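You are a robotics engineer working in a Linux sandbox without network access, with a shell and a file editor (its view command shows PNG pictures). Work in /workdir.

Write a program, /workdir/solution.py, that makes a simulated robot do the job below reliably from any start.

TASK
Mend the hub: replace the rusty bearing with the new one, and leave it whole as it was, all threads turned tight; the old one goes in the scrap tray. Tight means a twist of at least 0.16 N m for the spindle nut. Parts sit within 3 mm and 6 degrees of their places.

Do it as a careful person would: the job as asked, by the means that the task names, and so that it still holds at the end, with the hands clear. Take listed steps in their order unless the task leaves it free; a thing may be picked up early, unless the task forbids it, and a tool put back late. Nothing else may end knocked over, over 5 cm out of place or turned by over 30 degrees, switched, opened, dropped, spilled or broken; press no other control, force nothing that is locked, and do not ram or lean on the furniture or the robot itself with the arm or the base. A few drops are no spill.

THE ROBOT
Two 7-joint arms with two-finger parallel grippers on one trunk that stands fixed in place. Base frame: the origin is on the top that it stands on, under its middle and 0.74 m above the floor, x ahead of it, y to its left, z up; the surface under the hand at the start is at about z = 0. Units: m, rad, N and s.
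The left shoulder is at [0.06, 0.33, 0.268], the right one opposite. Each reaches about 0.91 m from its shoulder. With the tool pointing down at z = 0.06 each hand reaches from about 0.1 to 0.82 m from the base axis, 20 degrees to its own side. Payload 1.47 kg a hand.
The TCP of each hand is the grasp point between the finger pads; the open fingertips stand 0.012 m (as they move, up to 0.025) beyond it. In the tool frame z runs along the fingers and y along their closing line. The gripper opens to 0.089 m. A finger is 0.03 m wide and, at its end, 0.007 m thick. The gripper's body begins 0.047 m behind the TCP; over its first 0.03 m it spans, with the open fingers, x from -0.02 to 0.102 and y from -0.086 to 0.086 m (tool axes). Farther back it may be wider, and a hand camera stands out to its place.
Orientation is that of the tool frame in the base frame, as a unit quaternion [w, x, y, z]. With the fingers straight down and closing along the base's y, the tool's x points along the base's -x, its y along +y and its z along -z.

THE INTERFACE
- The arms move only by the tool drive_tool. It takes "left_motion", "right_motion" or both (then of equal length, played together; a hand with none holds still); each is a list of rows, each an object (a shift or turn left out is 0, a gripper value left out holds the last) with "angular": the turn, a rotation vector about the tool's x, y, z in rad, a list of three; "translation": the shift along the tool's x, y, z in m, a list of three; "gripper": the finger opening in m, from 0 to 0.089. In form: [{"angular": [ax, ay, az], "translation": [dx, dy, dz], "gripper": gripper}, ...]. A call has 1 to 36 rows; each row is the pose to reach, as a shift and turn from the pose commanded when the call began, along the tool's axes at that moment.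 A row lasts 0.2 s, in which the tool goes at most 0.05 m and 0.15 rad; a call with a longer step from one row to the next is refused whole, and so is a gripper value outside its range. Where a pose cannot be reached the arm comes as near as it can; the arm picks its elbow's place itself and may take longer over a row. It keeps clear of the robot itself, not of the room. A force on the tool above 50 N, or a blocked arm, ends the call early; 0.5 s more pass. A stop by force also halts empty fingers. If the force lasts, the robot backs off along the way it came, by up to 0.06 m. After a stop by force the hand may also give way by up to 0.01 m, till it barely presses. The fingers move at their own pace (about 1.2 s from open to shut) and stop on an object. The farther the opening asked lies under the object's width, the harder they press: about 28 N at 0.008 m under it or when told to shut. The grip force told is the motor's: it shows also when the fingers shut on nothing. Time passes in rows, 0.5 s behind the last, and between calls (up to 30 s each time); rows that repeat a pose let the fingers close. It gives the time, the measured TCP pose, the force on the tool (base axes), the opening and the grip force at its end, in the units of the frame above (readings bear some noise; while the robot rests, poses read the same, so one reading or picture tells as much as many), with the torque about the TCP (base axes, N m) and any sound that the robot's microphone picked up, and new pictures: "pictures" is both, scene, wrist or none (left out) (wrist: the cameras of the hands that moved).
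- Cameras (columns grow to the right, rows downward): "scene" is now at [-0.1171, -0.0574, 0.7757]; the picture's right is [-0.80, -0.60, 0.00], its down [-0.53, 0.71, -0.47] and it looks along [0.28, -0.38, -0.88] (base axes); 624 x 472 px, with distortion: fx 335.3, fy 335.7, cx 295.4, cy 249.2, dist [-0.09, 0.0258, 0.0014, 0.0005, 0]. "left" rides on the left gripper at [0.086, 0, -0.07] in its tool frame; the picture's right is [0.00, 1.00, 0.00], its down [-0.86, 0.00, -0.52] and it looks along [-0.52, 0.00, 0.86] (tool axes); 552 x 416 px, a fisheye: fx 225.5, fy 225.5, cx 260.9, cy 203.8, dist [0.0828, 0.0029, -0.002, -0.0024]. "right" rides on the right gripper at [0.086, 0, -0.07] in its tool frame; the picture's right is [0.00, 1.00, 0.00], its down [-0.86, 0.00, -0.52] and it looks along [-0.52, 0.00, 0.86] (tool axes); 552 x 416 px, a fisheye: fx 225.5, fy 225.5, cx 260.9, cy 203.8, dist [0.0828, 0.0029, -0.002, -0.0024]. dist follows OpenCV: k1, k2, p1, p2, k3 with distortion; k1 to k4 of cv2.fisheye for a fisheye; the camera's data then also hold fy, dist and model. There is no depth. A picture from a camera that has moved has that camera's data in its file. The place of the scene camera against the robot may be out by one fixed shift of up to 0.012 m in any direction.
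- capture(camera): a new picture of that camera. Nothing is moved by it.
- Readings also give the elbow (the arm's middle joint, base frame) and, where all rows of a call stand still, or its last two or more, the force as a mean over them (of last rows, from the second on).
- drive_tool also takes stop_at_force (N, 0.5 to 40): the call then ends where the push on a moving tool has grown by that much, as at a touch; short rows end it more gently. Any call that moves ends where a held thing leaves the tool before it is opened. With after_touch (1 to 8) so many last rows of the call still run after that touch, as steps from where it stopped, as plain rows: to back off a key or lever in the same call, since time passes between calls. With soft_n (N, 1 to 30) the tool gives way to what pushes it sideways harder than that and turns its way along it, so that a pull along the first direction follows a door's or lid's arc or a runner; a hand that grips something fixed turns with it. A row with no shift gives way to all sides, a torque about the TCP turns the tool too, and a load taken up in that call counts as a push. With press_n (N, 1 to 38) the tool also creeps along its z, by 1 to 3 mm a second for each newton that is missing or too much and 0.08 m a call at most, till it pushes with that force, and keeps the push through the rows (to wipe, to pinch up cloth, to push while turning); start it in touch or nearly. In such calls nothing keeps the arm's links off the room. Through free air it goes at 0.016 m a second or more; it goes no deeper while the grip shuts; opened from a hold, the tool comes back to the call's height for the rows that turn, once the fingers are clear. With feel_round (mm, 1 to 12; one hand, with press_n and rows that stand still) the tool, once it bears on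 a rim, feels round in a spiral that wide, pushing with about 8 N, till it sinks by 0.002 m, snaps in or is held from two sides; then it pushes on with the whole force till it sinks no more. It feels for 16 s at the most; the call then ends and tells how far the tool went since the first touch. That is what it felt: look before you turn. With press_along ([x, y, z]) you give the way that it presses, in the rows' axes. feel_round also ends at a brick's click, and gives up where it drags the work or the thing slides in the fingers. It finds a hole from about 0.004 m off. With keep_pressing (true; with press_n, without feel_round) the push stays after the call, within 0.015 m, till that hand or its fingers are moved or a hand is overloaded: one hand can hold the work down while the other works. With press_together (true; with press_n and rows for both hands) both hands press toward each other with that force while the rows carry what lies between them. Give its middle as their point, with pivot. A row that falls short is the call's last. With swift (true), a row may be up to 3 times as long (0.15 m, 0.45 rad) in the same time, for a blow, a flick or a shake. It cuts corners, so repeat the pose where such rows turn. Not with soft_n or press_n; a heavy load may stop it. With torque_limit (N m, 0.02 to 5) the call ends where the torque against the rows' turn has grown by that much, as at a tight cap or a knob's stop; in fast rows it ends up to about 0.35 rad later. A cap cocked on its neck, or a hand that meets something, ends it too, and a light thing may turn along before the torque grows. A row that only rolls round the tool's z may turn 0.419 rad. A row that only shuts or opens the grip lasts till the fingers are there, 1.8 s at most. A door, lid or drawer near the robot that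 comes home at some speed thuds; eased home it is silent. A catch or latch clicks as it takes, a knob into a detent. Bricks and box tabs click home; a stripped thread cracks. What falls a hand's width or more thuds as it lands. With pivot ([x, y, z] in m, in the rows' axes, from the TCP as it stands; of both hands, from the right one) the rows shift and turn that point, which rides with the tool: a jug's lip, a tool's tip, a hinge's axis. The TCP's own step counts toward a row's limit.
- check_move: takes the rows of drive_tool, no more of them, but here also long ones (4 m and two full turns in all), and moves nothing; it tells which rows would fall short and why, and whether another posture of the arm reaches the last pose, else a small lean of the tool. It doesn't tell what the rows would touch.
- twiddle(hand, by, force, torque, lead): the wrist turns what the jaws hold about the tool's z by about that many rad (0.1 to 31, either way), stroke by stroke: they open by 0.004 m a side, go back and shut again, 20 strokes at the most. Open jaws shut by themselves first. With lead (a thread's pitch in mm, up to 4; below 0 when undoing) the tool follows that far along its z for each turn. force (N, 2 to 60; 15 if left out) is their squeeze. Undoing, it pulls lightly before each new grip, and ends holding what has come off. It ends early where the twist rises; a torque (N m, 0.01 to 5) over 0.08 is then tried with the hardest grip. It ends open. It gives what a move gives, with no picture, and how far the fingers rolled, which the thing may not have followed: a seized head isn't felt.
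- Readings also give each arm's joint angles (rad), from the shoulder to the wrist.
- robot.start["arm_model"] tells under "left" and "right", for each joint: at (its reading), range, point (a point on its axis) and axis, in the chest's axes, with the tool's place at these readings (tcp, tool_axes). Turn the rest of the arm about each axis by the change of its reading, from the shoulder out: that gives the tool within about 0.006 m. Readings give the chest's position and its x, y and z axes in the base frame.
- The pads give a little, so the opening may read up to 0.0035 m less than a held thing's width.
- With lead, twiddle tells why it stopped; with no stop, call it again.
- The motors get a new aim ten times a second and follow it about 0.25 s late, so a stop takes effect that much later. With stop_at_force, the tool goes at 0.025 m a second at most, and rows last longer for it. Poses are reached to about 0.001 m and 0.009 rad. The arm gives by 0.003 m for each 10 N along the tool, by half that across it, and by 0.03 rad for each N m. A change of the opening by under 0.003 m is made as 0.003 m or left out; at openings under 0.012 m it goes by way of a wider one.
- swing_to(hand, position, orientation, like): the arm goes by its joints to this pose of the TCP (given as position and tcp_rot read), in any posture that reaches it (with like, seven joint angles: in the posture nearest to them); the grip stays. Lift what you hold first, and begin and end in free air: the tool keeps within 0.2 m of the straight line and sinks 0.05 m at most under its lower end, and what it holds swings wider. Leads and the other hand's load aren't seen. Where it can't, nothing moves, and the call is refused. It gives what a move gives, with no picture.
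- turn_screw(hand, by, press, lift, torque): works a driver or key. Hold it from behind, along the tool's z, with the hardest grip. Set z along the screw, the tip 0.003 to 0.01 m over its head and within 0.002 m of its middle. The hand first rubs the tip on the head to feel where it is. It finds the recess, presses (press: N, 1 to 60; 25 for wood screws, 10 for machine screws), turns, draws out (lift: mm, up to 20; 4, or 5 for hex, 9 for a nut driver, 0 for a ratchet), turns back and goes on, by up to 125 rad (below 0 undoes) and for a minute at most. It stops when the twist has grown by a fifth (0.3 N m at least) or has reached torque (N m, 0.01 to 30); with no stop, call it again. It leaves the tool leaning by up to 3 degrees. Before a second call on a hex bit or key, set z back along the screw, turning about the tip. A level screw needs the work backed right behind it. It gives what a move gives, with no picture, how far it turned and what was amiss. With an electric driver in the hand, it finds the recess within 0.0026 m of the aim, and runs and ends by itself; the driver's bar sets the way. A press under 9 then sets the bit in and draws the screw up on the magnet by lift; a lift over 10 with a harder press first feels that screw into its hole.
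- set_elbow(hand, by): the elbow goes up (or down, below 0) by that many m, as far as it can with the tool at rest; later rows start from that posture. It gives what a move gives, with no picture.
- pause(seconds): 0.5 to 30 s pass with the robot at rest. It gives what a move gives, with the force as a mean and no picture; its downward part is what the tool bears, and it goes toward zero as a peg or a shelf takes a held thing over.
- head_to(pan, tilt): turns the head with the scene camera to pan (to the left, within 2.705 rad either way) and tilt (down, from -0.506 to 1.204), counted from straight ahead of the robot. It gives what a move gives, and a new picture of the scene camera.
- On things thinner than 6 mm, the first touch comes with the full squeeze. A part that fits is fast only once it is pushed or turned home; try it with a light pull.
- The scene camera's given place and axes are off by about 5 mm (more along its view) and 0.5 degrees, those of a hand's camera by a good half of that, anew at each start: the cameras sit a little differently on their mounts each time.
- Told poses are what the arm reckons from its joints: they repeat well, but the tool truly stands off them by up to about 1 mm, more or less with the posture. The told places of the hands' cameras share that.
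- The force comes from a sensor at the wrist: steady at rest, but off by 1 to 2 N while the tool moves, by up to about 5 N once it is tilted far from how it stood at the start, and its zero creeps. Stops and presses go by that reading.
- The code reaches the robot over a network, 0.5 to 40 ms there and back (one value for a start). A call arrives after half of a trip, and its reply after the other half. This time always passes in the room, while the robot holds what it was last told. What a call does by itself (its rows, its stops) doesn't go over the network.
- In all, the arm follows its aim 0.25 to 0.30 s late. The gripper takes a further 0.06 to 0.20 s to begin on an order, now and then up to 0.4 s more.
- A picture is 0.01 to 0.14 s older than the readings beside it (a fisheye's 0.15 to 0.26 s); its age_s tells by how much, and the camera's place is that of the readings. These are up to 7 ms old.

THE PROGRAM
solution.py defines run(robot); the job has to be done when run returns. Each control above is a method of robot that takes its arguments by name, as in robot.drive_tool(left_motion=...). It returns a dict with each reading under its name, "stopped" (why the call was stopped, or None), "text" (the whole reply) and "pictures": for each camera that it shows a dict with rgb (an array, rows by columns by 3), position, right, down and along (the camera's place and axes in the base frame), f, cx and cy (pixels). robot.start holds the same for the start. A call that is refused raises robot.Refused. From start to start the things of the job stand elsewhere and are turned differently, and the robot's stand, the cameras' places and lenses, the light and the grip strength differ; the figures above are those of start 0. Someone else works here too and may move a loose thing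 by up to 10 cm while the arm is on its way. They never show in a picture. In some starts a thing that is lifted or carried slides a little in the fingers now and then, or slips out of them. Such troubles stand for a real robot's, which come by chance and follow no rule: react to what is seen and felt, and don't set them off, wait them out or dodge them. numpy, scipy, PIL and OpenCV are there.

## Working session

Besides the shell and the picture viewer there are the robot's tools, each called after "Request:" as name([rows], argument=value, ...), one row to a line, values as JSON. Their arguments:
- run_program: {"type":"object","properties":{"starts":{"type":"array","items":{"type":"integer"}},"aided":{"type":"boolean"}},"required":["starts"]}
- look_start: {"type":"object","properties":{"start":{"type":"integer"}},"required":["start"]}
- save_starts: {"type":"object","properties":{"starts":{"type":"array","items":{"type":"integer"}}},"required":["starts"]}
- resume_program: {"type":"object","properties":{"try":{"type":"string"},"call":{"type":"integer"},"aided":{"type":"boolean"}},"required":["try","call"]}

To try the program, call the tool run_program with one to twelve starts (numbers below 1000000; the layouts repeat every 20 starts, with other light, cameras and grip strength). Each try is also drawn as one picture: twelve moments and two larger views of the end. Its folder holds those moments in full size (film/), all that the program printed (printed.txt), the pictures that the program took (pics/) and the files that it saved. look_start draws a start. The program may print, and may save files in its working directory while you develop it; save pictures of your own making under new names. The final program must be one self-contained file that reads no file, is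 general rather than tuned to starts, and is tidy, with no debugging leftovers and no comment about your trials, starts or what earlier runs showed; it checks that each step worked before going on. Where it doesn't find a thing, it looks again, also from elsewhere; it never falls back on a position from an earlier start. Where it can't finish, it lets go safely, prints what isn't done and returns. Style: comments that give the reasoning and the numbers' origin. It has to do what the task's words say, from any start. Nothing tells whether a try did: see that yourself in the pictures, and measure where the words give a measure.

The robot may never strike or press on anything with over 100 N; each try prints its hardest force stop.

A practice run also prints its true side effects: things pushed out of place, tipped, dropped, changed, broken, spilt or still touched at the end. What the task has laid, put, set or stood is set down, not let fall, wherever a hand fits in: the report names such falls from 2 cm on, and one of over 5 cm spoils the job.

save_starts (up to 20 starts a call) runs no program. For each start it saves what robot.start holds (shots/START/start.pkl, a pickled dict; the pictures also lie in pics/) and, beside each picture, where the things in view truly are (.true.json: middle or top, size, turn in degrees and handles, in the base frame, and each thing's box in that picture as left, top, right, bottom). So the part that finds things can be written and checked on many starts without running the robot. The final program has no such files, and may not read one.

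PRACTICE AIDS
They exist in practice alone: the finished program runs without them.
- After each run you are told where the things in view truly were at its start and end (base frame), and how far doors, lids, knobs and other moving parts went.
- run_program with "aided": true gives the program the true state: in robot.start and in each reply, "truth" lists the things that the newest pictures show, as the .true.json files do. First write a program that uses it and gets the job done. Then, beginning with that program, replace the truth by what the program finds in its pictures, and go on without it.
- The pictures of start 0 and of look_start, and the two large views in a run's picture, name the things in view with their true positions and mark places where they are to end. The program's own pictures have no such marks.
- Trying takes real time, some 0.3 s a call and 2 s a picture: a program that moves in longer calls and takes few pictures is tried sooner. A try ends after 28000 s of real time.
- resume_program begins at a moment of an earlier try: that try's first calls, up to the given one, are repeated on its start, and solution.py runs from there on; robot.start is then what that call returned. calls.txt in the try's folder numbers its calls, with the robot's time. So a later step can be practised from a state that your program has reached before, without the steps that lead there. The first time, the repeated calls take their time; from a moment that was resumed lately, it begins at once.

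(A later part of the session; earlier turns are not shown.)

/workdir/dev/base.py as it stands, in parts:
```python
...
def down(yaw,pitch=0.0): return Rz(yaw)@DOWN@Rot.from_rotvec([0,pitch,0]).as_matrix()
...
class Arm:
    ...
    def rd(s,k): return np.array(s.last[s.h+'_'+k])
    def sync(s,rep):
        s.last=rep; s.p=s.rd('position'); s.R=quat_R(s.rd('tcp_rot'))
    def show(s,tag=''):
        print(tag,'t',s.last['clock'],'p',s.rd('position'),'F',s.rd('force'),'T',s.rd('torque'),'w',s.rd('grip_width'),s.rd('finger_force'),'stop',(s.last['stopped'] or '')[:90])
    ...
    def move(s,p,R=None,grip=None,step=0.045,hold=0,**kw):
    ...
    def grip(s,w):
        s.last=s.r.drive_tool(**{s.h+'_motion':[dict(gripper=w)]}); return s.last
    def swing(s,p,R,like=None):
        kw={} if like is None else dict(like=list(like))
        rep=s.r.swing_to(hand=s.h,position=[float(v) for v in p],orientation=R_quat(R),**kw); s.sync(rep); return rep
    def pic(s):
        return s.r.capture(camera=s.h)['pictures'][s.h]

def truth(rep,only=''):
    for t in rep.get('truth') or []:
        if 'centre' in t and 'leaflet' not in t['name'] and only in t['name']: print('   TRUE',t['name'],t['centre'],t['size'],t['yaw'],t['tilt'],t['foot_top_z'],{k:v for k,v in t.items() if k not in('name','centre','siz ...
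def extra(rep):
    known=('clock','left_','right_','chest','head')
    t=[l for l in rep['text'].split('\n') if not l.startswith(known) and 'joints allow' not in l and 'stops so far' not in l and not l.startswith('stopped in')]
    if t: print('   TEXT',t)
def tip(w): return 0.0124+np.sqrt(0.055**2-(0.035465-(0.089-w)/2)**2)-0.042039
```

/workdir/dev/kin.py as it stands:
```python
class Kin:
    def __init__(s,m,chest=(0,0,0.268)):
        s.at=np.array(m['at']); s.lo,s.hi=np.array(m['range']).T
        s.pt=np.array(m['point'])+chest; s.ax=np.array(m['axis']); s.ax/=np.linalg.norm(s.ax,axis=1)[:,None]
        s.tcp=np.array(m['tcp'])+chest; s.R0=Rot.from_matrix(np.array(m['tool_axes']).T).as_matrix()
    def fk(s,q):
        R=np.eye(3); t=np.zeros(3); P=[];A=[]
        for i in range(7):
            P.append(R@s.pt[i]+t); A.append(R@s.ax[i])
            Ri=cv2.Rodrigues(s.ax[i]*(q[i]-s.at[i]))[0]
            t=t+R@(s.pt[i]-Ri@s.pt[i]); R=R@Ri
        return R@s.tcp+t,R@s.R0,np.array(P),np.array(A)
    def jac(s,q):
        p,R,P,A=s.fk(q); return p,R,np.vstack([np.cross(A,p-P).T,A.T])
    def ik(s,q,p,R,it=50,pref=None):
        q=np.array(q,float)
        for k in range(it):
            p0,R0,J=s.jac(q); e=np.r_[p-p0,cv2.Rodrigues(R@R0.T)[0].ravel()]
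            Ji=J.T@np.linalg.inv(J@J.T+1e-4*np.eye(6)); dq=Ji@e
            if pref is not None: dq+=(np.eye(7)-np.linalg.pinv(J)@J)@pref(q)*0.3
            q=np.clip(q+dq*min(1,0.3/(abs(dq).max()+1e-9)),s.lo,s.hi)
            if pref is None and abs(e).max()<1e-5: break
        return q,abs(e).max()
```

```bash
cd /workdir; ls pics | head -50; ls runs/*/ | head -120; cat runs/011_start0/printed.txt | cut -c1-220 | head -40; cat dev/e9.py
```

```text
all_left.png
all_right.png
all_scene.png
leaf1.png
leaf2.png
m.png
top.png
runs/002_start0/:
calls.txt
film
film.png
pics
printed.txt
solution.py

runs/003_start0/:
calls.txt
film
film.png
pics
printed.txt
solution.py

runs/004_start0/:
calls.txt
film
film.png
pics
printed.txt
solution.py

runs/005_start0/:
calls.txt
film
film.png
pics
printed.txt
solution.py

runs/006_start0/:
calls.txt
film
film.png
pics
printed.txt
solution.py

runs/007_start0/:
calls.txt
film
film.png
pics
printed.txt
solution.py

runs/008_start0/:
calls.txt
film
film.png
pics
printed.txt
solution.py

runs/009_start0/:
calls.txt
film
film.png
pics
printed.txt
solution.py

runs/010_start0/:
calls.txt
film
film.png
pics
printed.txt
solution.py

runs/011_start0/:
calls.txt
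film
film.png
iklog.pkl
pics
printed.txt
solution.py

runs/012_start17/:
arm.pkl
calls.txt
film
film.png
pics
printed.txt
solution.py
[ 0.41560423 -0.57077509  0.35233495]
[ 0.27774032 -0.75777419  0.31193905]
swung [-2.480e+00 -2.000e-03  1.379e+00  1.799e+00  5.000e-03  1.340e+00
 -5.000e-03] 3.6
[0.36 0.1  0.33] [ 0.522 -0.344  0.108  2.093  0.04   1.393 -1.724] [0.0139 0.3501 0.5608]
[0.3 0.  0.3] [ 0.463 -0.264  0.424  2.082  0.112  1.306 -0.396] [0.0229 0.324  0.5629]
[ 0.222 -0.155  0.2  ] [ 0.614  0.208  0.682  1.92  -0.15   1.066  1.22 ] [0.123  0.2449 0.5459]
[ 0.222 -0.155  0.2  ] [ 0.508  0.227  0.798  1.922 -0.187  1.066  0.14 ] [0.131  0.2481 0.5452]
[ 0.222 -0.155  0.2  ] [ 0.347  0.274  0.981  1.922 -0.257  1.075 -1.208] [0.1459 0.2531 0.542 ]
[ 0.222 -0.155  0.2  ] [ 0.527  0.22   0.775  1.923 -0.178  1.063  0.136] [0.1289 0.2479 0.546 ]
[0.25 0.05 0.2 ] [ 0.396 -0.492  0.532  2.527  0.279  1.059 -0.506] [-0.0411  0.344   0.548 ]
[0.25 0.05 0.04] [ 0.295 -0.037  0.691  2.724  0.052  0.445 -0.305] [0.079  0.289  0.5622]
[0.25 0.05 0.2 ] [ 0.396 -0.49   0.534  2.524  0.278  1.059 -0.504] [-0.041   0.3429  0.548 ]
[ 0.222 -0.155  0.2  ] [ 0.471  0.236  0.838  1.925 -0.201  1.066  0.15 ] [0.1339 0.249  0.545 ]
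[0.25 0.05 0.2 ] [ 0.375 -0.499  0.552  2.525  0.293  1.063 -0.518] [-0.044  0.341  0.547]
[0.25 0.05 0.04] [ 0.264 -0.031  0.721  2.717  0.051  0.45  -0.304] [0.0801 0.2888 0.5619]
[0.25 0.05 0.2 ] [ 0.339 -0.503  0.583  2.522  0.309  1.07  -0.532] [-0.0469  0.3369  0.5461]
[ 0.222 -0.155  0.2  ] [ 0.41   0.253  0.909  1.92  -0.225  1.073  0.169] [0.139 0.25  0.544]
[ 0.222 -0.155  0.2  ] [ 0.185  0.374  1.19   1.913 -0.386  1.112 -1.314] [0.174  0.2591 0.5342]
[ 0.222 -0.155  0.2  ] [ 0.709  0.415  0.939  1.836 -0.937  1.463 -0.88 ] [0.144  0.2017 0.524 ]
[ 0.222 -0.155  0.2  ] [ 0.195  0.374  1.18   1.911 -0.389  1.112 -1.319] [0.174 0.258 0.534]
[ 0.222 -0.155  0.2  ] [ 0.108  0.49   1.319  1.899 -0.52   1.162 -2.023] [0.2031 0.2631 0.5199]
[ 0.222 -0.155  0.2  ] [ 0.07   0.581  1.4    1.892 -0.616  1.208 -2.459] [0.224  0.2671 0.5079]
[ 0.222 -0.155  0.2  ] [ 0.229  0.347  1.134  1.911 -0.354  1.103 -1.136] [0.1671 0.2561 0.5361]
[ 0.222 -0.155  0.2  ] [ 0.433  0.253  0.883  1.915 -0.218  1.077  0.161] [0.1391 0.2489 0.543 ]
[ 0.431  0.253  0.883  1.915 -0.218  1.077  0.159]
[ 0.431  0.253  0.883  1.915 -0.218  1.077  0.159]
elbow [ 1.042  0.169  0.216  1.92  -0.037  1.058  0.028] [0.1012 0.2379 0.5479]
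   TEXT ['left hand out of reach, approached as far as the arm can: row 1']
left hand would fall short: row 3, 4 (row 3: the arm would meet the other arm; short by 0.016 m and 0.0 rad; no clear posture reaches the last pose from here)
{'stopped': None, 'text': 'every row is in reach', 'every row is in reach': '', 'truth': [{'name': 'new bearing', 'centre': [0.094, -0.178, 0.01], 'size': [0.053, 0.053, 0.02], 'yaw': -148.0, 'tilt': 0, 'foot_top_z': [0.
def run(robot):
    L=Arm(robot,'left'); K=Kin(robot.start['arm_model']['left']); log=[]
    Rr=Arm(robot,'right'); KR=Kin(robot.start['arm_model']['right'])
    q=np.array([2.3,0.2,-2.9,1.9,0,1.4,0]); p,R,_,_=KR.fk(q); print(p)
    q=np.array([-2.6,0.0,1.5,1.8,0,1.34,0]); p,R,_,_=KR.fk(q); print(p)
    try:
        Rr.swing(p,R,q); print('swung',Rr.rd('joint angles'),Rr.last['clock']); extra(Rr.last)
    except robot.Refused as e: print(e)
    robot.capture(camera='scene')
    def go(p,R):
        rows=L.rows(p,R); n=len(rows); p0,R0=L.p.copy(),L.R.copy()
        for k in list(range(3,n,3))+[n]:
            try: L.move(p0+(np.array(p)-p0)*k/n,R0@Rot.from_rotvec(rows[k-1]['angular']).as_matrix())
            except RuntimeError: L.sync(L.last); log.append(None); log.append((L.p.copy(),L.R.copy(),L.rd('joint angles'))); break
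            log.append((L.p.copy(),L.R.copy(),L.rd('joint angles')))
        print(np.round(p,3),L.rd('joint angles'),L.rd('elbow'))
    log.append((L.p.copy(),L.R.copy(),L.rd('joint angles')))
    go([0.36,0.1,0.33],down(0.8)); go([0.3,0,0.3],down(1.9))
    for y in (3.0,1.9,0.5,1.9): go([0.222,-0.155,0.2],down(y))
    for k in range(2):
        go([0.25,0.05,0.2],down(1.9)); go([0.25,0.05,0.04],down(1.9)); go([0.25,0.05,0.2],down(1.9)); go([0.222,-0.155,0.2],down(1.9))
    go([0.222,-0.155,0.2],down(0.3)); go([0.222,-0.155,0.2],down(0.3,-0.65)); go([0.222,-0.155,0.2],down(0.3))
    go([0.222,-0.155,0.2],down(-0.5)); go([0.222,-0.155,0.2],down(-1.0)); go([0.222,-0.155,0.2],down(0.5)); go([0.222,-0.155,0.2],down(1.9))
    for k in range(2): L.move(L.p,hold=5); print(L.rd('joint angles'))
    pickle.dump(log,open('iklog.pkl','wb'))
    L.sync(robot.set_elbow(hand='left',by=0.2)); print('elbow',L.rd('joint angles'),L.rd('elbow')); extra(L.last)
    print(robot.check_move(left_motion=L.rows(L.p+[-0.1,-0.1,0],L.R))['text'][-700:])
    print(robot.check_move(left_motion=L.rows(L.p+[0,0,0.1],L.R)))
```

View /workdir/pics/leaf1.png

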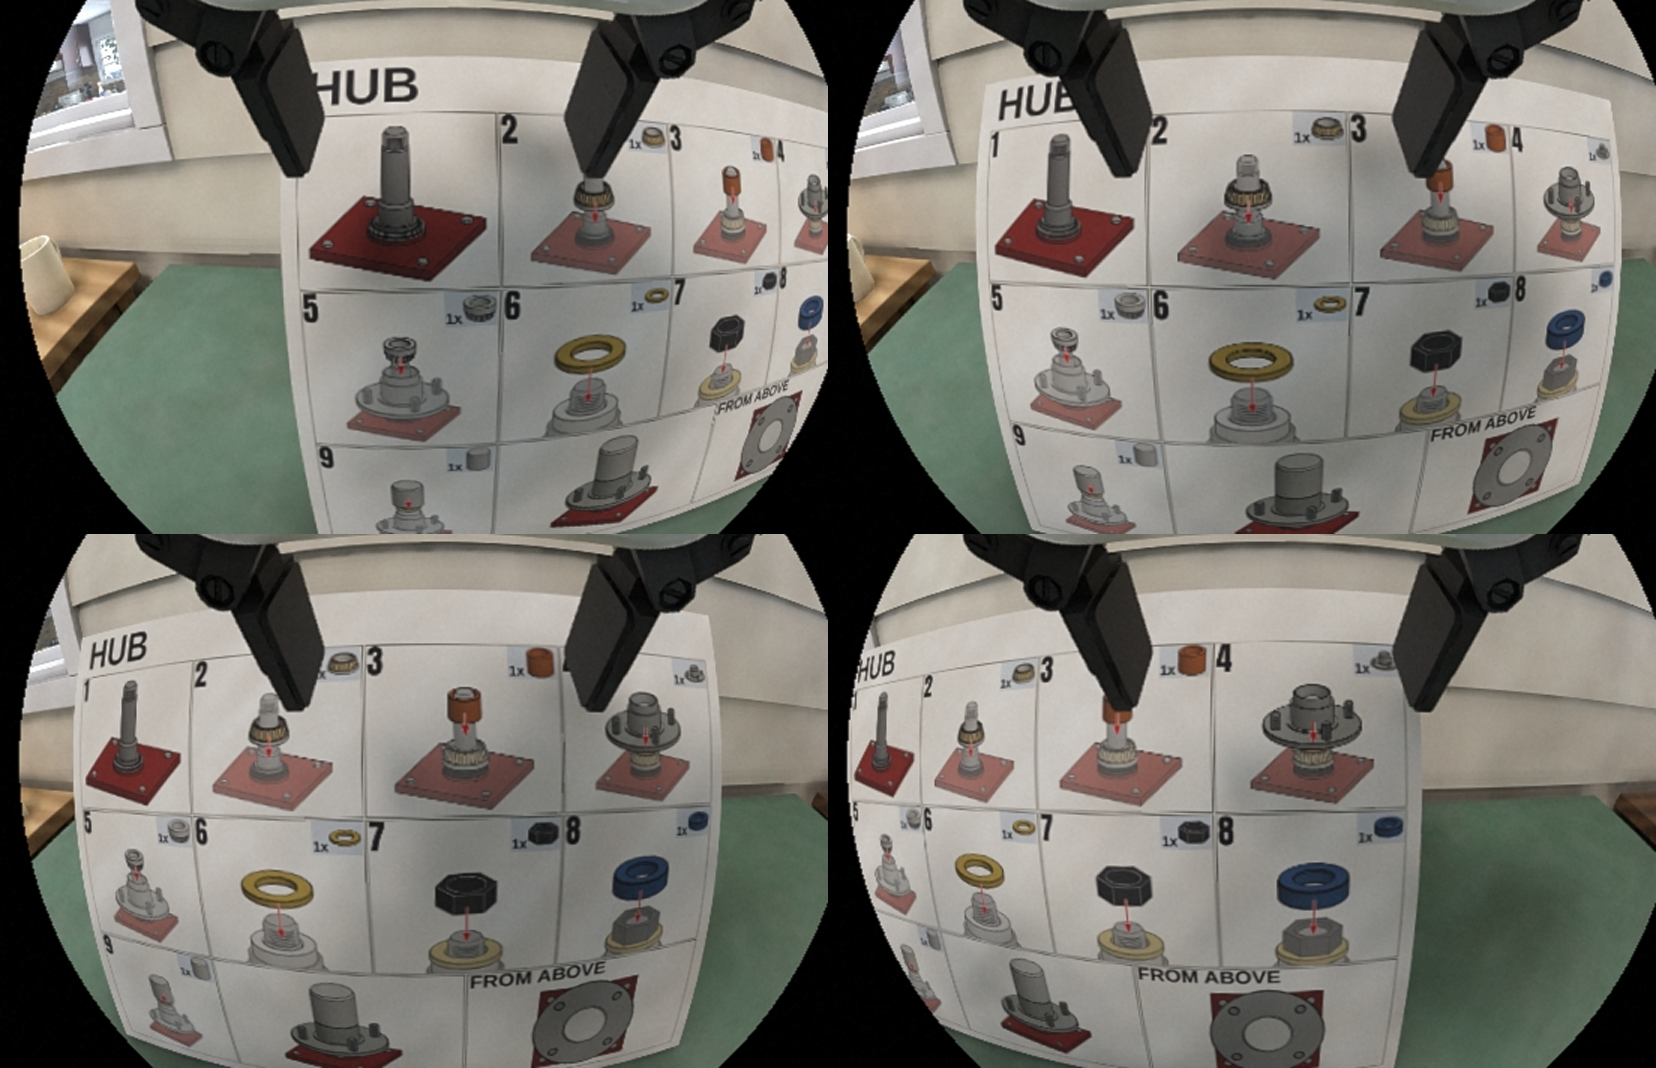

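View /workdir/pics/top.png

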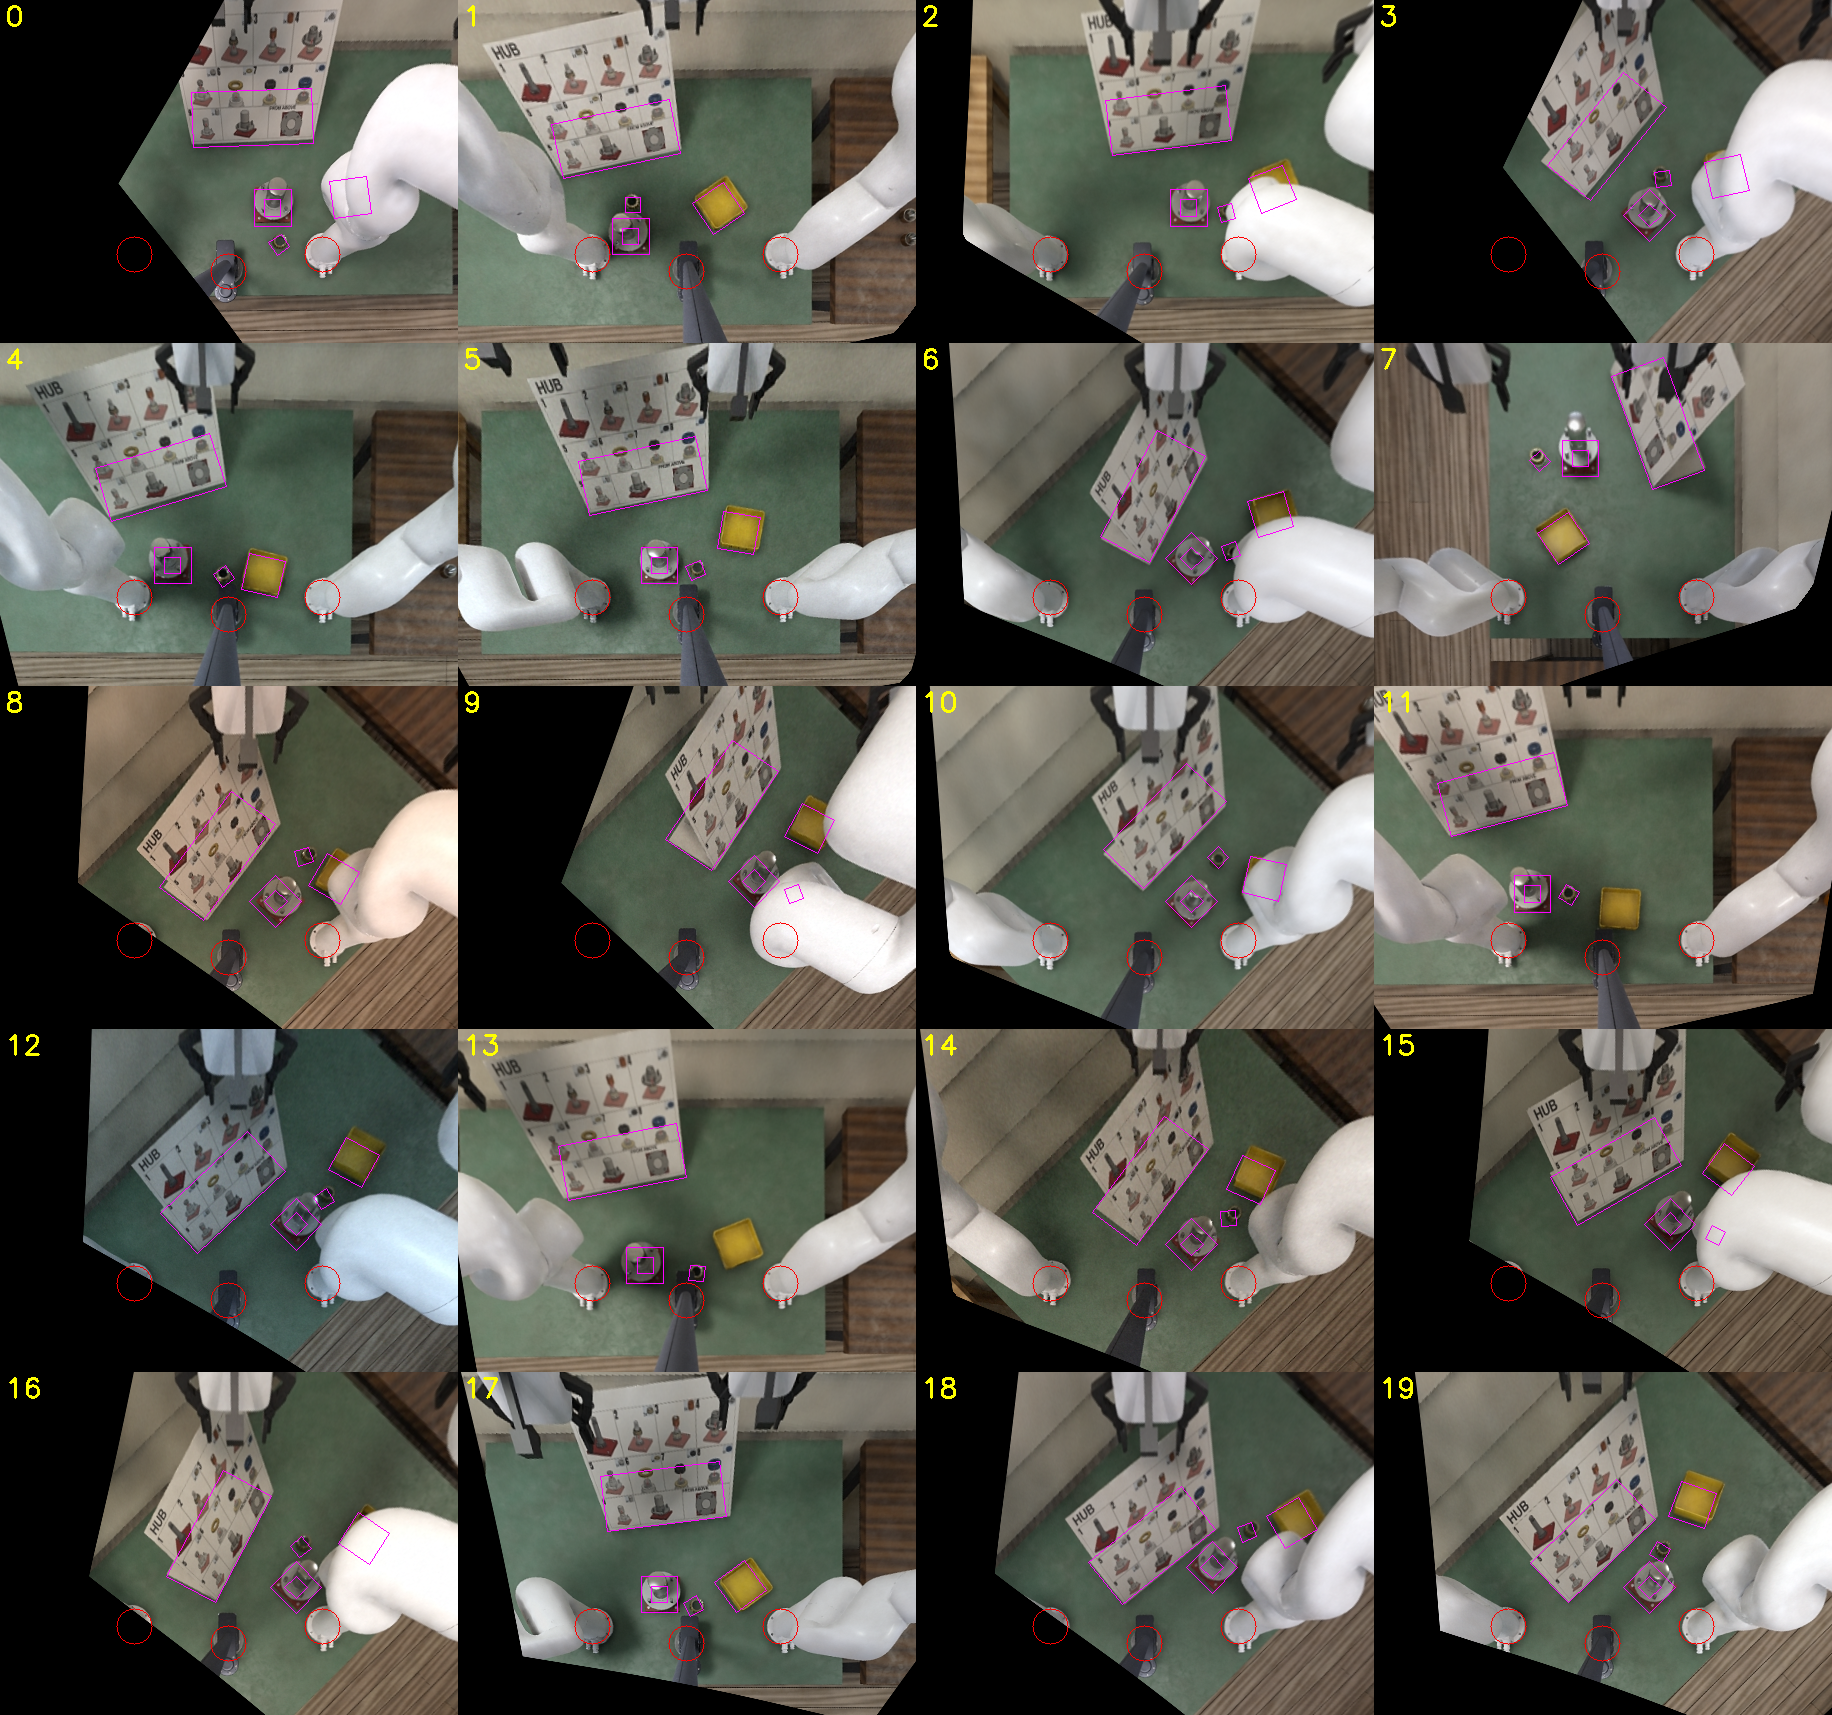

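```bash
cd /workdir; cat > dev/e10.py <<'EOF'
def run(robot):
    L=Arm(robot,'left'); Rr=Arm(robot,'right')
    print('arm_model' in robot.start, L.rd('joint angles'), L.p)
    H=np.array([0.222,-0.155,0])
    L.move(L.p*[1,1,0]+[0,0,0.30])
    Rr.swing([0.27774,-0.75777,0.3119],down(-1.1),[-2.5,0,1.4,1.8,0,1.34,0]); print(Rr.rd('joint angles'))
    L.swing([0.3,0,0.33],down(1.9),[0.463,-0.264,0.424,2.082,0.112,1.306,-0.396]); print(L.rd('joint angles'))
    R=down(1.9)
    def pick(P,zt,w,name,op=0.014,Rr=R):
        P=np.array(list(P)+[0]); z=zt+tip(w)
        L.move(L.p*[1,1,0]+[0,0,0.22]); L.move(P+[0,0,0.22],Rr,grip=w+op); L.move(P+[0,0,z+0.06]); L.pic(); L.move(P+[0,0,z+0.01]); L.move(P+[0,0,z],hold=1,stop_at_force=4)
        L.grip(w-0.02); L.show('pick '+name); z=L.rd('position')[2]
        L.move(P+[0,0,0.22]); L.move(H+[0,0,0.22],R); return z
    def fit(z,seat,name,op,press=15,start=0.116):
        L.move(H+[0,0,z+start]); truth(robot.capture(camera='left'),name)
        L.move(H+[0,0,z+seat-0.004],step=0.004,stop_at_force=3); L.show('down %.4f'%(L.rd('position')[2]-z)); extra(L.last)
        for k in range(14):
            L.move(L.p+[0,0,-0.002],hold=1); L.show('  %.4f'%(L.rd('position')[2]-z)); extra(L.last)
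            if L.rd('force')[2]>press or L.last['stopped']: break
        L.move(L.rd('position')*[0,0,1]+H)
        if op: L.grip(op); L.move(H+[0,0,0.16]); truth(robot.capture(camera='left'),name)
    z=pick((0.349,-0.2),0.014,0.037,'spacer'); fit(z,0.044,'spacer',0.055,8)
    z=pick((0.3,0.2695),0.040,0.056,'hub'); fit(z,0.020,'hub',0.07,8)
    z=pick((0.3,0.1295),0.0135,0.042,'outer'); fit(z,0.074,'outer',0.06,24)
    z=pick((0.21,0.02),0.001,0.046,'washer'); fit(z,0.096,'washer',0.06,4)
    z=pick((0.2795,-0.0095),0.003,0.032,'nut',0.02,down(np.radians(122)+np.pi/6)); fit(z,0.101,'nut',0,4)
EOF
cat dev/base.py dev/kin.py dev/e10.py > solution.py
```

```text
(no output)
```

Request:
resume_program(try="008_start0", call=246, aided=true)

```text
start 0: the program crashed; ended at 532 s after 76 calls; force stops 0; side effects: th outer is still touched; picture: runs/013_start0/film.png
truly, at the start (base frame, m): new bearing middle [0.094, -0.178, 0.01], turned -148.0 degrees; alloy hub body middle [0.222, -0.155, 0.053], turned -90.0 degrees; grease cap middle [0.222, -0.155, 0.102], turned -90.0 degrees; scrap tray top [0.258, -0.426, 0.004], turned -82.0 degrees; trailer hub leaflet middle [0.538, -0.085, 0.133], turned -88.0 degrees; scrap tray middle [0.258, -0.426, 0.015], turned -82.0 degrees
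truly, at the end (base frame, m): copper spacer sleeve middle [0.222, -0.155, 0.059], turned -89.0 degrees; alloy hub body middle [0.222, -0.155, 0.053], turned -90.0 degrees; small outer bearing middle [0.222, -0.156, 0.095], turned -89.0 degrees; thick spindle washer middle [0.21, 0.02, 0.003], turned -90.0 degrees; spindle nut middle [0.279, -0.009, 0.007], turned 122.0 degrees; blue nut retainer middle [0.281, 0.06, 0.007], turned -90.0 degrees; grease cap middle [0.199, 0.1, 0.028], turned -90.0 degrees; rusty bearing middle [0.331, -0.088, 0.01], turned -91.0 degrees; scrap tray top [0.258, -0.426, 0.004], turned -82.0 degrees; scrap tray middle [0.258, -0.426, 0.015], turned -82.0 degrees; trailer hub leaflet middle [0.538, -0.085, 0.133], turned -88.0 degrees
.2] T [ 0.13  0.18 -0.11] w 0.0548 27.7 stop 
   TRUE alloy hub body [0.222, -0.155, 0.053] [0.128, 0.128, 0.066] -90.0 0 [0.02, 0.086] {}
pick outer t 514.2 p [0.2986 0.1295 0.0368] F [0.4 0.2 0.4] T [0.01 0.03 0.  ] w 0.0428 28.0 stop 
   TRUE small outer bearing [0.221, -0.156, 0.126] [0.043, 0.043, 0.022] -90.0 0 [0.115, 0.137] {}
down 0.0924 t 520.9 p [ 0.222  -0.155   0.1292] F [ 1.1 -1.2 -5.5] T [-0.02  0.02  0.01] w 0.0428 28.1 stop stopped in row 8 (left hand): the force on the tool changed by as much as was asked; the c
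  0.0926 t 521.9 p [ 0.2219 -0.155   0.1294] F [ 1.2  2.4 -1.3] T [ 0.09  0.01 -0.01] w 0.0428 28.3 stop 
  0.0926 t 522.9 p [ 0.2219 -0.1552  0.1294] F [-0.2  3.   2.2] T [0.13 0.04 0.02] w 0.0428 27.6 stop 
  0.0924 t 523.8 p [ 0.2219 -0.1554  0.1292] F [-0.5  4.7  5.6] T [0.12 0.06 0.01] w 0.0428 27.8 stop 
  0.0919 t 524.8 p [ 0.2221 -0.1558  0.1287] F [0.1 3.7 6.5] T [0.14 0.03 0.  ] w 0.0428 27.7 stop 
  0.0898 t 525.8 p [ 0.222  -0.156   0.1266] F [-0.1  4.3  7.4] T [0.11 0.07 0.  ] w 0.0428 28.2 stop 
  0.0897 t 526.7 p [ 0.222  -0.156   0.1265] F [-0.9  7.  11.8] T [ 0.16  0.07 -0.02] w 0.0428 28.2 stop 
  0.0874 t 527.7 p [ 0.2221 -0.1559  0.1242] F [-0.9  6.9 11.7] T [ 0.15  0.08 -0.02] w 0.0428 27.9 stop 
  0.0869 t 528.7 p [ 0.2221 -0.156   0.1237] F [-1.4  8.2 15.2] T [ 0.16  0.07 -0.03] w 0.0428 28.2 stop 
  0.0854 t 529.6 p [ 0.2222 -0.1563  0.1222] F [-1.1  7.6 14.8] T [ 0.17  0.1  -0.02] w 0.0428 28.1 stop 
  0.0840 t 530.6 p [ 0.222  -0.1561  0.1208] F [-0.7  6.4 14.8] T [ 0.2   0.06 -0.02] w 0.0428 28.0 stop 
Traceback (most recent call last):
  File "solution.py", line 103, in run
    z=pick((0.3,0.1295),0.0135,0.042,'outer'); fit(z,0.074,'outer',0.06,24)
                                               ~~~^^^^^^^^^^^^^^^^^^^^^^^^^
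  File "solution.py", line 97, in fit
    L.move(L.p+[0,0,-0.002],hold=1); L.show('  %.4f'%(L.rd('position')[2]-z)); extra(L.last)
    ~~~~~~^^^^^^^^^^^^^^^^^^^^^^^^^
  File "solution.py", line 39, in move
    if 'out of reach' in rep['text'] or np.linalg.norm(s.p-s.rd('position'))>0.012 : extra(rep); raise RuntimeError('short')
                                                                                                 ^^^^^^^^^^^^^^^^^^^^^^^^^^^
RuntimeError: short
```

```bash
cd /workdir; cut -c1-170 runs/013_start0/printed.txt | head -40; ls runs/013_start0/pics; cat runs/013_start0/calls.txt | tail -40 | tr '\n' ';'
```

```text
True [ 2.000e-03  4.850e-01  1.395e+00  2.084e+00  2.431e+00 -3.610e-01
  2.020e-01] [ 0.2221 -0.1518  0.1678]
[-2.372  0.857  1.854  1.733 -0.819  1.677 -2.536]
[ 0.457 -0.269  0.421  2.002  0.112  1.386 -0.396]
pick spacer t 455.8 p [ 0.3485 -0.1986  0.0379] F [ 0.   0.2 -0.4] T [-0.02  0.03  0.  ] w 0.0376 28.0 stop 
   TRUE copper spacer sleeve [0.222, -0.156, 0.13] [0.038, 0.038, 0.029] -90.0 0 [0.115, 0.145] {}
down 0.0948 t 462.5 p [ 0.2219 -0.1539  0.1327] F [ 0.3  0.  -1.8] T [0.01 0.06 0.  ] w 0.0376 27.8 stop stopped in row 7 (left hand): the force on the tool changed by as
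  0.0931 t 463.5 p [ 0.222 -0.154  0.131] F [ 0.1  0.  -1.5] T [ 0.02  0.04 -0.01] w 0.0376 28.0 stop 
  0.0906 t 464.4 p [ 0.2218 -0.154   0.1285] F [ 0.  -0.1 -1.5] T [0.03 0.02 0.  ] w 0.0376 28.2 stop 
  0.0890 t 465.4 p [ 0.222  -0.154   0.1269] F [-0.1  0.1 -1.6] T [0.   0.01 0.  ] w 0.0376 28.0 stop 
  0.0867 t 466.4 p [ 0.222  -0.1541  0.1246] F [ 0.3 -0.2 -1.5] T [0.05 0.06 0.  ] w 0.0376 28.1 stop 
  0.0848 t 467.4 p [ 0.2219 -0.1538  0.1227] F [ 0.1 -0.3 -1.6] T [0.05 0.04 0.  ] w 0.0376 27.5 stop 
  0.0832 t 468.3 p [ 0.2218 -0.154   0.1211] F [ 0.3 -0.1 -1.5] T [0.03 0.06 0.01] w 0.0376 28.0 stop 
  0.0805 t 469.3 p [ 0.2218 -0.154   0.1184] F [ 0.1  0.  -1.4] T [0.02 0.04 0.01] w 0.0376 28.4 stop 
  0.0790 t 470.3 p [ 0.2217 -0.1539  0.1169] F [-0.2  0.1 -1.3] T [-0.01  0.    0.01] w 0.0376 28.0 stop 
  0.0769 t 471.2 p [ 0.2219 -0.1541  0.1148] F [ 0.1  0.  -1.3] T [ 0.02  0.03 -0.01] w 0.0376 27.6 stop 
  0.0751 t 472.2 p [ 0.2217 -0.1539  0.113 ] F [ 0.1  0.3 -1.6] T [0.02 0.06 0.01] w 0.0376 27.7 stop 
  0.0724 t 473.2 p [ 0.2217 -0.1538  0.1103] F [ 0.1 -0.2 -1.4] T [0.05 0.03 0.  ] w 0.0376 28.0 stop 
  0.0709 t 474.1 p [ 0.2217 -0.1538  0.1088] F [ 0.   0.  -1.4] T [0.02 0.02 0.  ] w 0.0376 27.9 stop 
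  0.0689 t 475.1 p [ 0.2216 -0.1535  0.1068] F [-0.9  2.4 -0.8] T [0.08 0.09 0.  ] w 0.0376 28.0 stop 
  0.0671 t 476.1 p [ 0.2214 -0.1537  0.105 ] F [-1.3  2.2 -0.7] T [0.08 0.06 0.01] w 0.0376 28.4 stop 
   TRUE copper spacer sleeve [0.222, -0.156, 0.059] [0.038, 0.038, 0.029] -90.0 0 [0.044, 0.073] {}
pick hub t 487.1 p [0.3001 0.2691 0.0619] F [-0.7 -1.  -0.1] T [ 0.07 -0.04 -0.04] w 0.0548 28.5 stop 
   TRUE alloy hub body [0.222, -0.155, 0.149] [0.128, 0.128, 0.066] -90.0 0 [0.116, 0.183] {}
down 0.0197 t 498.6 p [ 0.2225 -0.155   0.0816] F [ 0.2 -0.6 -6. ] T [ 0.02  0.   -0.02] w 0.0548 27.4 stop stopped in row 25 (left hand): the force on the tool changed b
  0.0197 t 499.6 p [ 0.2225 -0.155   0.0816] F [-0.1  1.  -0.9] T [ 0.06  0.07 -0.01] w 0.0548 28.2 stop 
  0.0197 t 500.6 p [ 0.2225 -0.1551  0.0816] F [-0.9  3.4  3.8] T [ 0.08  0.05 -0.01] w 0.0548 28.1 stop 
  0.0197 t 501.5 p [ 0.2226 -0.1551  0.0816] F [-1.5  5.8  8. ] T [ 0.1   0.11 -0.03] w 0.0548 27.5 stop 
  0.0196 t 502.5 p [ 0.2226 -0.1552  0.0815] F [-1.9  7.9 12.2] T [ 0.13  0.18 -0.11] w 0.0548 27.7 stop 
   TRUE alloy hub body [0.222, -0.155, 0.053] [0.128, 0.128, 0.066] -90.0 0 [0.02, 0.086] {}
pick outer t 514.2 p [0.2986 0.1295 0.0368] F [0.4 0.2 0.4] T [0.01 0.03 0.  ] w 0.0428 28.0 stop 
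   TRUE small outer bearing [0.221, -0.156, 0.126] [0.043, 0.043, 0.022] -90.0 0 [0.115, 0.137] {}
down 0.0924 t 520.9 p [ 0.222  -0.155   0.1292] F [ 1.1 -1.2 -5.5] T [-0.02  0.02  0.01] w 0.0428 28.1 stop stopped in row 8 (left hand): the force on the tool changed by
  0.0926 t 521.9 p [ 0.2219 -0.155   0.1294] F [ 1.2  2.4 -1.3] T [ 0.09  0.01 -0.01] w 0.0428 28.3 stop 
  0.0926 t 522.9 p [ 0.2219 -0.1552  0.1294] F [-0.2  3.   2.2] T [0.13 0.04 0.02] w 0.0428 27.6 stop 
  0.0924 t 523.8 p [ 0.2219 -0.1554  0.1292] F [-0.5  4.7  5.6] T [0.12 0.06 0.01] w 0.0428 27.8 stop 
  0.0919 t 524.8 p [ 0.2221 -0.1558  0.1287] F [0.1 3.7 6.5] T [0.14 0.03 0.  ] w 0.0428 27.7 stop 
  0.0898 t 525.8 p [ 0.222  -0.156   0.1266] F [-0.1  4.3  7.4] T [0.11 0.07 0.  ] w 0.0428 28.2 stop 
  0.0897 t 526.7 p [ 0.222  -0.156   0.1265] F [-0.9  7.  11.8] T [ 0.16  0.07 -0.02] w 0.0428 28.2 stop 
  0.0874 t 527.7 p [ 0.2221 -0.1559  0.1242] F [-0.9  6.9 11.7] T [ 0.15  0.08 -0.02] w 0.0428 27.9 stop 
286_left.json
286_left.png
293_left.json
293_left.png
301_left.json
301_left.png
320_left.json
320_left.png
324_left.json
324_left.png
332_left.json
332_left.png
341_left.json
341_left.png
346_left.json
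346_left.png
353_left.json
353_left.png
283 483.8 s capture;284 484.8 s drive_tool;285 486.0 s drive_tool;286 487.1 s drive_tool;287 489.3 s drive_tool;288 491.9 s drive_tool;289 492.8 s drive_tool;290 492.8 s capture;291 498.6 s drive_tool;292 499.6 s drive_tool;293 500.6 s drive_tool;294 501.5 s drive_tool;295 502.5 s drive_tool;296 503.3 s drive_tool;297 505.2 s drive_tool;298 506.2 s drive_tool;299 506.2 s capture;300 507.2 s drive_tool;301 509.4 s drive_tool;302 510.7 s drive_tool;303 510.7 s capture;304 511.7 s drive_tool;305 512.8 s drive_tool;306 514.2 s drive_tool;307 515.8 s drive_tool;308 517.9 s drive_tool;309 518.9 s drive_tool;310 518.9 s capture;311 520.9 s drive_tool;312 521.9 s drive_tool;313 522.9 s drive_tool;314 523.8 s drive_tool;315 524.8 s drive_tool;316 525.8 s drive_tool;317 526.7 s drive_tool;318 527.7 s drive_tool;319 528.7 s drive_tool;320 529.6 s drive_tool;321 530.6 s drive_tool;322 531.6 s drive_tool;
```

```bash
cd /workdir; cat > dev/e11.py <<'EOF'
def run(robot):
    L=Arm(robot,'left')
    H=np.array([0.222,-0.155,0]); R=down(1.9); L.R=R
    def press(n,rows=10,**kw):
        rep=robot.drive_tool(left_motion=[{}]*rows,press_n=n,**kw); L.sync(rep); L.show('press %d'%n); extra(rep); L.R=R; L.p[:2]=H[:2]
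    L.show()
    press(25); press(25); truth(robot.capture(camera='left'),'outer')
    press(35); truth(robot.capture(camera='left'),'outer')
    L.grip(0.06); L.show(); L.move(H+[0,0,0.16]); truth(robot.capture(camera='left'),'outer')
    def pick(P,zt,w,name,op=0.014,Rr=R):
        P=np.array(list(P)+[0]); z=zt+tip(w)
        L.move(L.p*[1,1,0]+[0,0,0.22]); L.move(P+[0,0,0.22],Rr,grip=w+op); L.move(P+[0,0,z+0.06]); L.pic(); L.move(P+[0,0,z+0.01]); L.move(P+[0,0,z],hold=1,stop_at_force=4)
        L.grip(w-0.02); L.show('pick '+name); z=L.rd('position')[2]
        L.move(P+[0,0,0.22]); L.move(H+[0,0,0.22],R); return z
    def fit(z,seat,name,op,start=0.116):
        L.move(H+[0,0,z+start]); truth(robot.capture(camera='left'),name)
        L.move(H+[0,0,z+seat-0.004],step=0.002,stop_at_force=3); L.show('down %.4f'%(L.rd('position')[2]-z)); extra(L.last)
        L.move(L.rd('position')*[0,0,1]+H)
        if op: L.grip(op); L.move(H+[0,0,0.16]); truth(robot.capture(camera='left'),name)
    z=pick((0.21,0.02),0.001,0.046,'washer'); fit(z,0.096,'washer',0.06)
    z=pick((0.2795,-0.0095),0.003,0.032,'nut',0.02,down(np.radians(122)+np.pi/6)); fit(z,0.101,'nut',0)
    truth(robot.capture(camera='left'),'nut')
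EOF
cat dev/base.py dev/kin.py dev/e11.py > solution.py
```

```text
(no output)
```

Request:
resume_program(try="013_start0", call=311, aided=true)

```text
start 0: the program crashed; ended at 531 s after 7 calls; force stops 0; side effects: none; picture: runs/014_start0/film.png
truly, at the start (base frame, m): new bearing middle [0.094, -0.178, 0.01], turned -148.0 degrees; alloy hub body middle [0.222, -0.155, 0.053], turned -90.0 degrees; grease cap middle [0.222, -0.155, 0.102], turned -90.0 degrees; scrap tray top [0.258, -0.426, 0.004], turned -82.0 degrees; trailer hub leaflet middle [0.538, -0.085, 0.133], turned -88.0 degrees; scrap tray middle [0.258, -0.426, 0.015], turned -82.0 degrees
truly, at the end (base frame, m): copper spacer sleeve middle [0.222, -0.155, 0.059], turned -89.0 degrees; alloy hub body middle [0.222, -0.155, 0.053], turned -90.0 degrees; small outer bearing middle [0.222, -0.156, 0.094], turned -88.0 degrees; thick spindle washer middle [0.21, 0.02, 0.003], turned -90.0 degrees; spindle nut middle [0.279, -0.009, 0.007], turned 122.0 degrees; blue nut retainer middle [0.281, 0.06, 0.007], turned -90.0 degrees; grease cap middle [0.199, 0.1, 0.028], turned -90.0 degrees; rusty bearing middle [0.331, -0.088, 0.01], turned -91.0 degrees; scrap tray top [0.258, -0.426, 0.004], turned -82.0 degrees; scrap tray middle [0.258, -0.426, 0.015], turned -82.0 degrees; trailer hub leaflet middle [0.538, -0.085, 0.133], turned -88.0 degrees
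 t 520.9 p [ 0.2217 -0.1549  0.1291] F [ 1.1 -1.2 -5.5] T [-0.02  0.02  0.01] w 0.0428 28.3 stop stopped in row 8 (left hand): the force on the tool changed by as much as was asked; the c
press 25 t 523.5 p [ 0.2228 -0.1581  0.1113] F [ 1.3  3.8 16.7] T [ 0.11  0.05 -0.1 ] w 0.0424 27.7 stop 
press 25 t 526.0 p [ 0.223  -0.1586  0.1097] F [-0.7  7.5 23.3] T [ 0.07  0.18 -0.09] w 0.0424 27.7 stop 
   TRUE small outer bearing [0.222, -0.156, 0.094] [0.043, 0.043, 0.022] -88.0 6 [0.081, 0.108] {}
press 35 t 528.6 p [ 0.223  -0.1586  0.1096] F [-2.6 14.5 35.8] T [ 0.19  0.26 -0.09] w 0.0424 28.1 stop 
   TRUE small outer bearing [0.222, -0.156, 0.094] [0.043, 0.043, 0.022] -88.0 6 [0.081, 0.108] {}
 t 530.2 p [ 0.223  -0.1585  0.1096] F [0.  0.1 0.1] T [0.   0.02 0.  ] w 0.0596 0.1 stop 
Traceback (most recent call last):
  File "solution.py", line 88, in run
    L.grip(0.06); L.show(); L.move(H+[0,0,0.16]); truth(robot.capture(camera='left'),'outer')
                            ~~~~~~^^^^^^^^^^^^^^
  File "solution.py", line 39, in move
    if 'out of reach' in rep['text'] or np.linalg.norm(s.p-s.rd('position'))>0.012 : extra(rep); raise RuntimeError('short')
                                                                                                 ^^^^^^^^^^^^^^^^^^^^^^^^^^^
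RuntimeError: short
```

```bash
cd /workdir; cat > dev/e12.py <<'EOF'
def run(robot):
    L=Arm(robot,'left')
    H=np.array([0.222,-0.155,0]); R=down(1.9); z=0.0368
    L.move(H+[0,0,z+0.116],R,hold=2); L.show('free'); F0=L.rd('force')
    L.move(H+[0,0,z+0.098],R,hold=2,step=0.004); L.show('free')
    for k in range(40):
        F=L.rd('force')-F0
        d=np.clip(F*0.0002,-0.001,0.001); d[2]=-0.0015
        rows=L.rows(L.p+d,L.R); rep=robot.drive_tool(left_motion=rows*2); L.last=rep; L.p=L.p+d
        L.show('%.4f %s'%(L.rd('position')[2]-z,np.round((L.p-H)*1000,1))); extra(rep)
        if L.rd('force')[2]>25: break
    truth(robot.capture(camera='left'),'outer')
    L.grip(0.06); L.show(); truth(robot.capture(camera='left'),'outer')
EOF
cat dev/base.py dev/kin.py dev/e12.py > solution.py
```

```text
(no output)
```

Request:
resume_program(try="013_start0", call=310, aided=true)

```text
start 0: the program ran to its end; ended at 550 s after 32 calls; force stops 0; side effects: none; picture: runs/015_start0/film.png
truly, at the start (base frame, m): new bearing middle [0.094, -0.178, 0.01], turned -148.0 degrees; alloy hub body middle [0.222, -0.155, 0.053], turned -90.0 degrees; grease cap middle [0.222, -0.155, 0.102], turned -90.0 degrees; scrap tray top [0.258, -0.426, 0.004], turned -82.0 degrees; trailer hub leaflet middle [0.538, -0.085, 0.133], turned -88.0 degrees; scrap tray middle [0.258, -0.426, 0.015], turned -82.0 degrees
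truly, at the end (base frame, m): alloy hub body middle [0.222, -0.155, 0.053], turned -90.0 degrees; small outer bearing middle [0.222, -0.155, 0.084], turned -89.0 degrees; thick spindle washer middle [0.21, 0.02, 0.003], turned -90.0 degrees; spindle nut middle [0.279, -0.009, 0.007], turned 122.0 degrees; blue nut retainer middle [0.281, 0.06, 0.007], turned -90.0 degrees; grease cap middle [0.199, 0.1, 0.028], turned -90.0 degrees; rusty bearing middle [0.331, -0.088, 0.01], turned -91.0 degrees; scrap tray top [0.258, -0.426, 0.004], turned -82.0 degrees; scrap tray middle [0.258, -0.426, 0.015], turned -82.0 degrees; trailer hub leaflet middle [0.538, -0.085, 0.133], turned -88.0 degrees
428 28.0 stop 
0.0885 [ -0.4   1.4 119.8] t 531.7 p [ 0.2223 -0.1551  0.1253] F [-1.2  2.1  9.7] T [ 0.04  0.08 -0.01] w 0.0428 28.5 stop 
0.0884 [ -0.7   1.8 118.3] t 532.7 p [ 0.2223 -0.155   0.1252] F [-0.5  1.8 12.4] T [0.04 0.1  0.  ] w 0.0428 28.0 stop 
0.0872 [ -0.8   2.2 116.8] t 533.6 p [ 0.2222 -0.155   0.124 ] F [-0.6  1.3 12.5] T [ 0.05  0.07 -0.01] w 0.0428 28.3 stop 
0.0860 [ -0.9   2.4 115.3] t 534.6 p [ 0.2221 -0.1551  0.1228] F [-0.5  1.3 12.5] T [0.03 0.08 0.  ] w 0.0428 27.9 stop 
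0.0846 [ -1.1   2.7 113.8] t 535.6 p [ 0.2221 -0.1548  0.1214] F [ 0.2 -0.2 11.8] T [-0.03  0.02  0.  ] w 0.0428 27.8 stop 
0.0823 [ -1.    2.6 112.3] t 536.6 p [ 0.2222 -0.1549  0.1191] F [ 0.  -0.3 11.7] T [0.02 0.02 0.  ] w 0.0428 27.7 stop 
0.0814 [ -1.1   2.6 110.8] t 537.5 p [ 0.2223 -0.1548  0.1182] F [ 0.   0.  11.9] T [-0.04  0.03  0.  ] w 0.0428 28.0 stop 
0.0804 [ -1.1   2.6 109.3] t 538.5 p [ 0.222  -0.1549  0.1172] F [ 0.1 -0.3 11.9] T [0.   0.04 0.  ] w 0.0428 28.1 stop 
0.0782 [ -1.1   2.5 107.8] t 539.5 p [ 0.2222 -0.1548  0.115 ] F [ 0.  -0.3 11.8] T [0.   0.02 0.  ] w 0.0428 28.0 stop 
0.0769 [ -1.1   2.5 106.3] t 540.4 p [ 0.2221 -0.1548  0.1137] F [-1.   1.3 12.6] T [0.06 0.04 0.02] w 0.0428 27.6 stop 
0.0754 [ -1.3   2.7 104.8] t 541.4 p [ 0.222  -0.1548  0.1122] F [-0.2 -0.3 11.9] T [0.01 0.   0.  ] w 0.0428 28.6 stop 
0.0742 [ -1.4   2.7 103.3] t 542.4 p [ 0.222  -0.1548  0.111 ] F [-0.2 -0.3 11.8] T [0.02 0.   0.  ] w 0.0428 28.2 stop 
0.0737 [ -1.4   2.6 101.8] t 543.3 p [ 0.222  -0.1548  0.1105] F [-0.7  1.8 14.9] T [-0.01  0.01 -0.02] w 0.0428 28.4 stop 
0.0731 [ -1.6   3.  100.3] t 544.3 p [ 0.222  -0.1548  0.1099] F [-1.   2.4 16.7] T [ 0.07  0.02 -0.03] w 0.0428 27.7 stop 
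0.0729 [-1.8  3.4 98.8] t 545.3 p [ 0.222  -0.1548  0.1097] F [-0.3  2.3 18.2] T [ 0.04  0.02 -0.06] w 0.0428 27.0 stop 
0.0729 [-1.9  3.9 97.3] t 546.2 p [ 0.222  -0.1548  0.1097] F [-0.6  3.6 20.8] T [ 0.07  0.04 -0.01] w 0.0428 28.2 stop 
0.0728 [-2.   4.6 95.8] t 547.2 p [ 0.222  -0.1547  0.1096] F [-0.1  2.2 21.1] T [ 0.14 -0.18  0.14] w 0.0428 27.4 stop 
0.0728 [-2.1  5.1 94.3] t 548.2 p [ 0.222  -0.1547  0.1096] F [-1.4  3.7 25.5] T [ 0.17  0.04 -0.03] w 0.0428 27.8 stop 
   TRUE small outer bearing [0.222, -0.155, 0.084] [0.043, 0.043, 0.022] -89.0 0 [0.073, 0.095] {}
 t 550.0 p [ 0.222  -0.1547  0.1096] F [0.2 0.  0. ] T [0.02 0.05 0.  ] w 0.0601 0.0 stop 
   TRUE small outer bearing [0.222, -0.155, 0.084] [0.043, 0.043, 0.022] -89.0 0 [0.073, 0.095] {}
```

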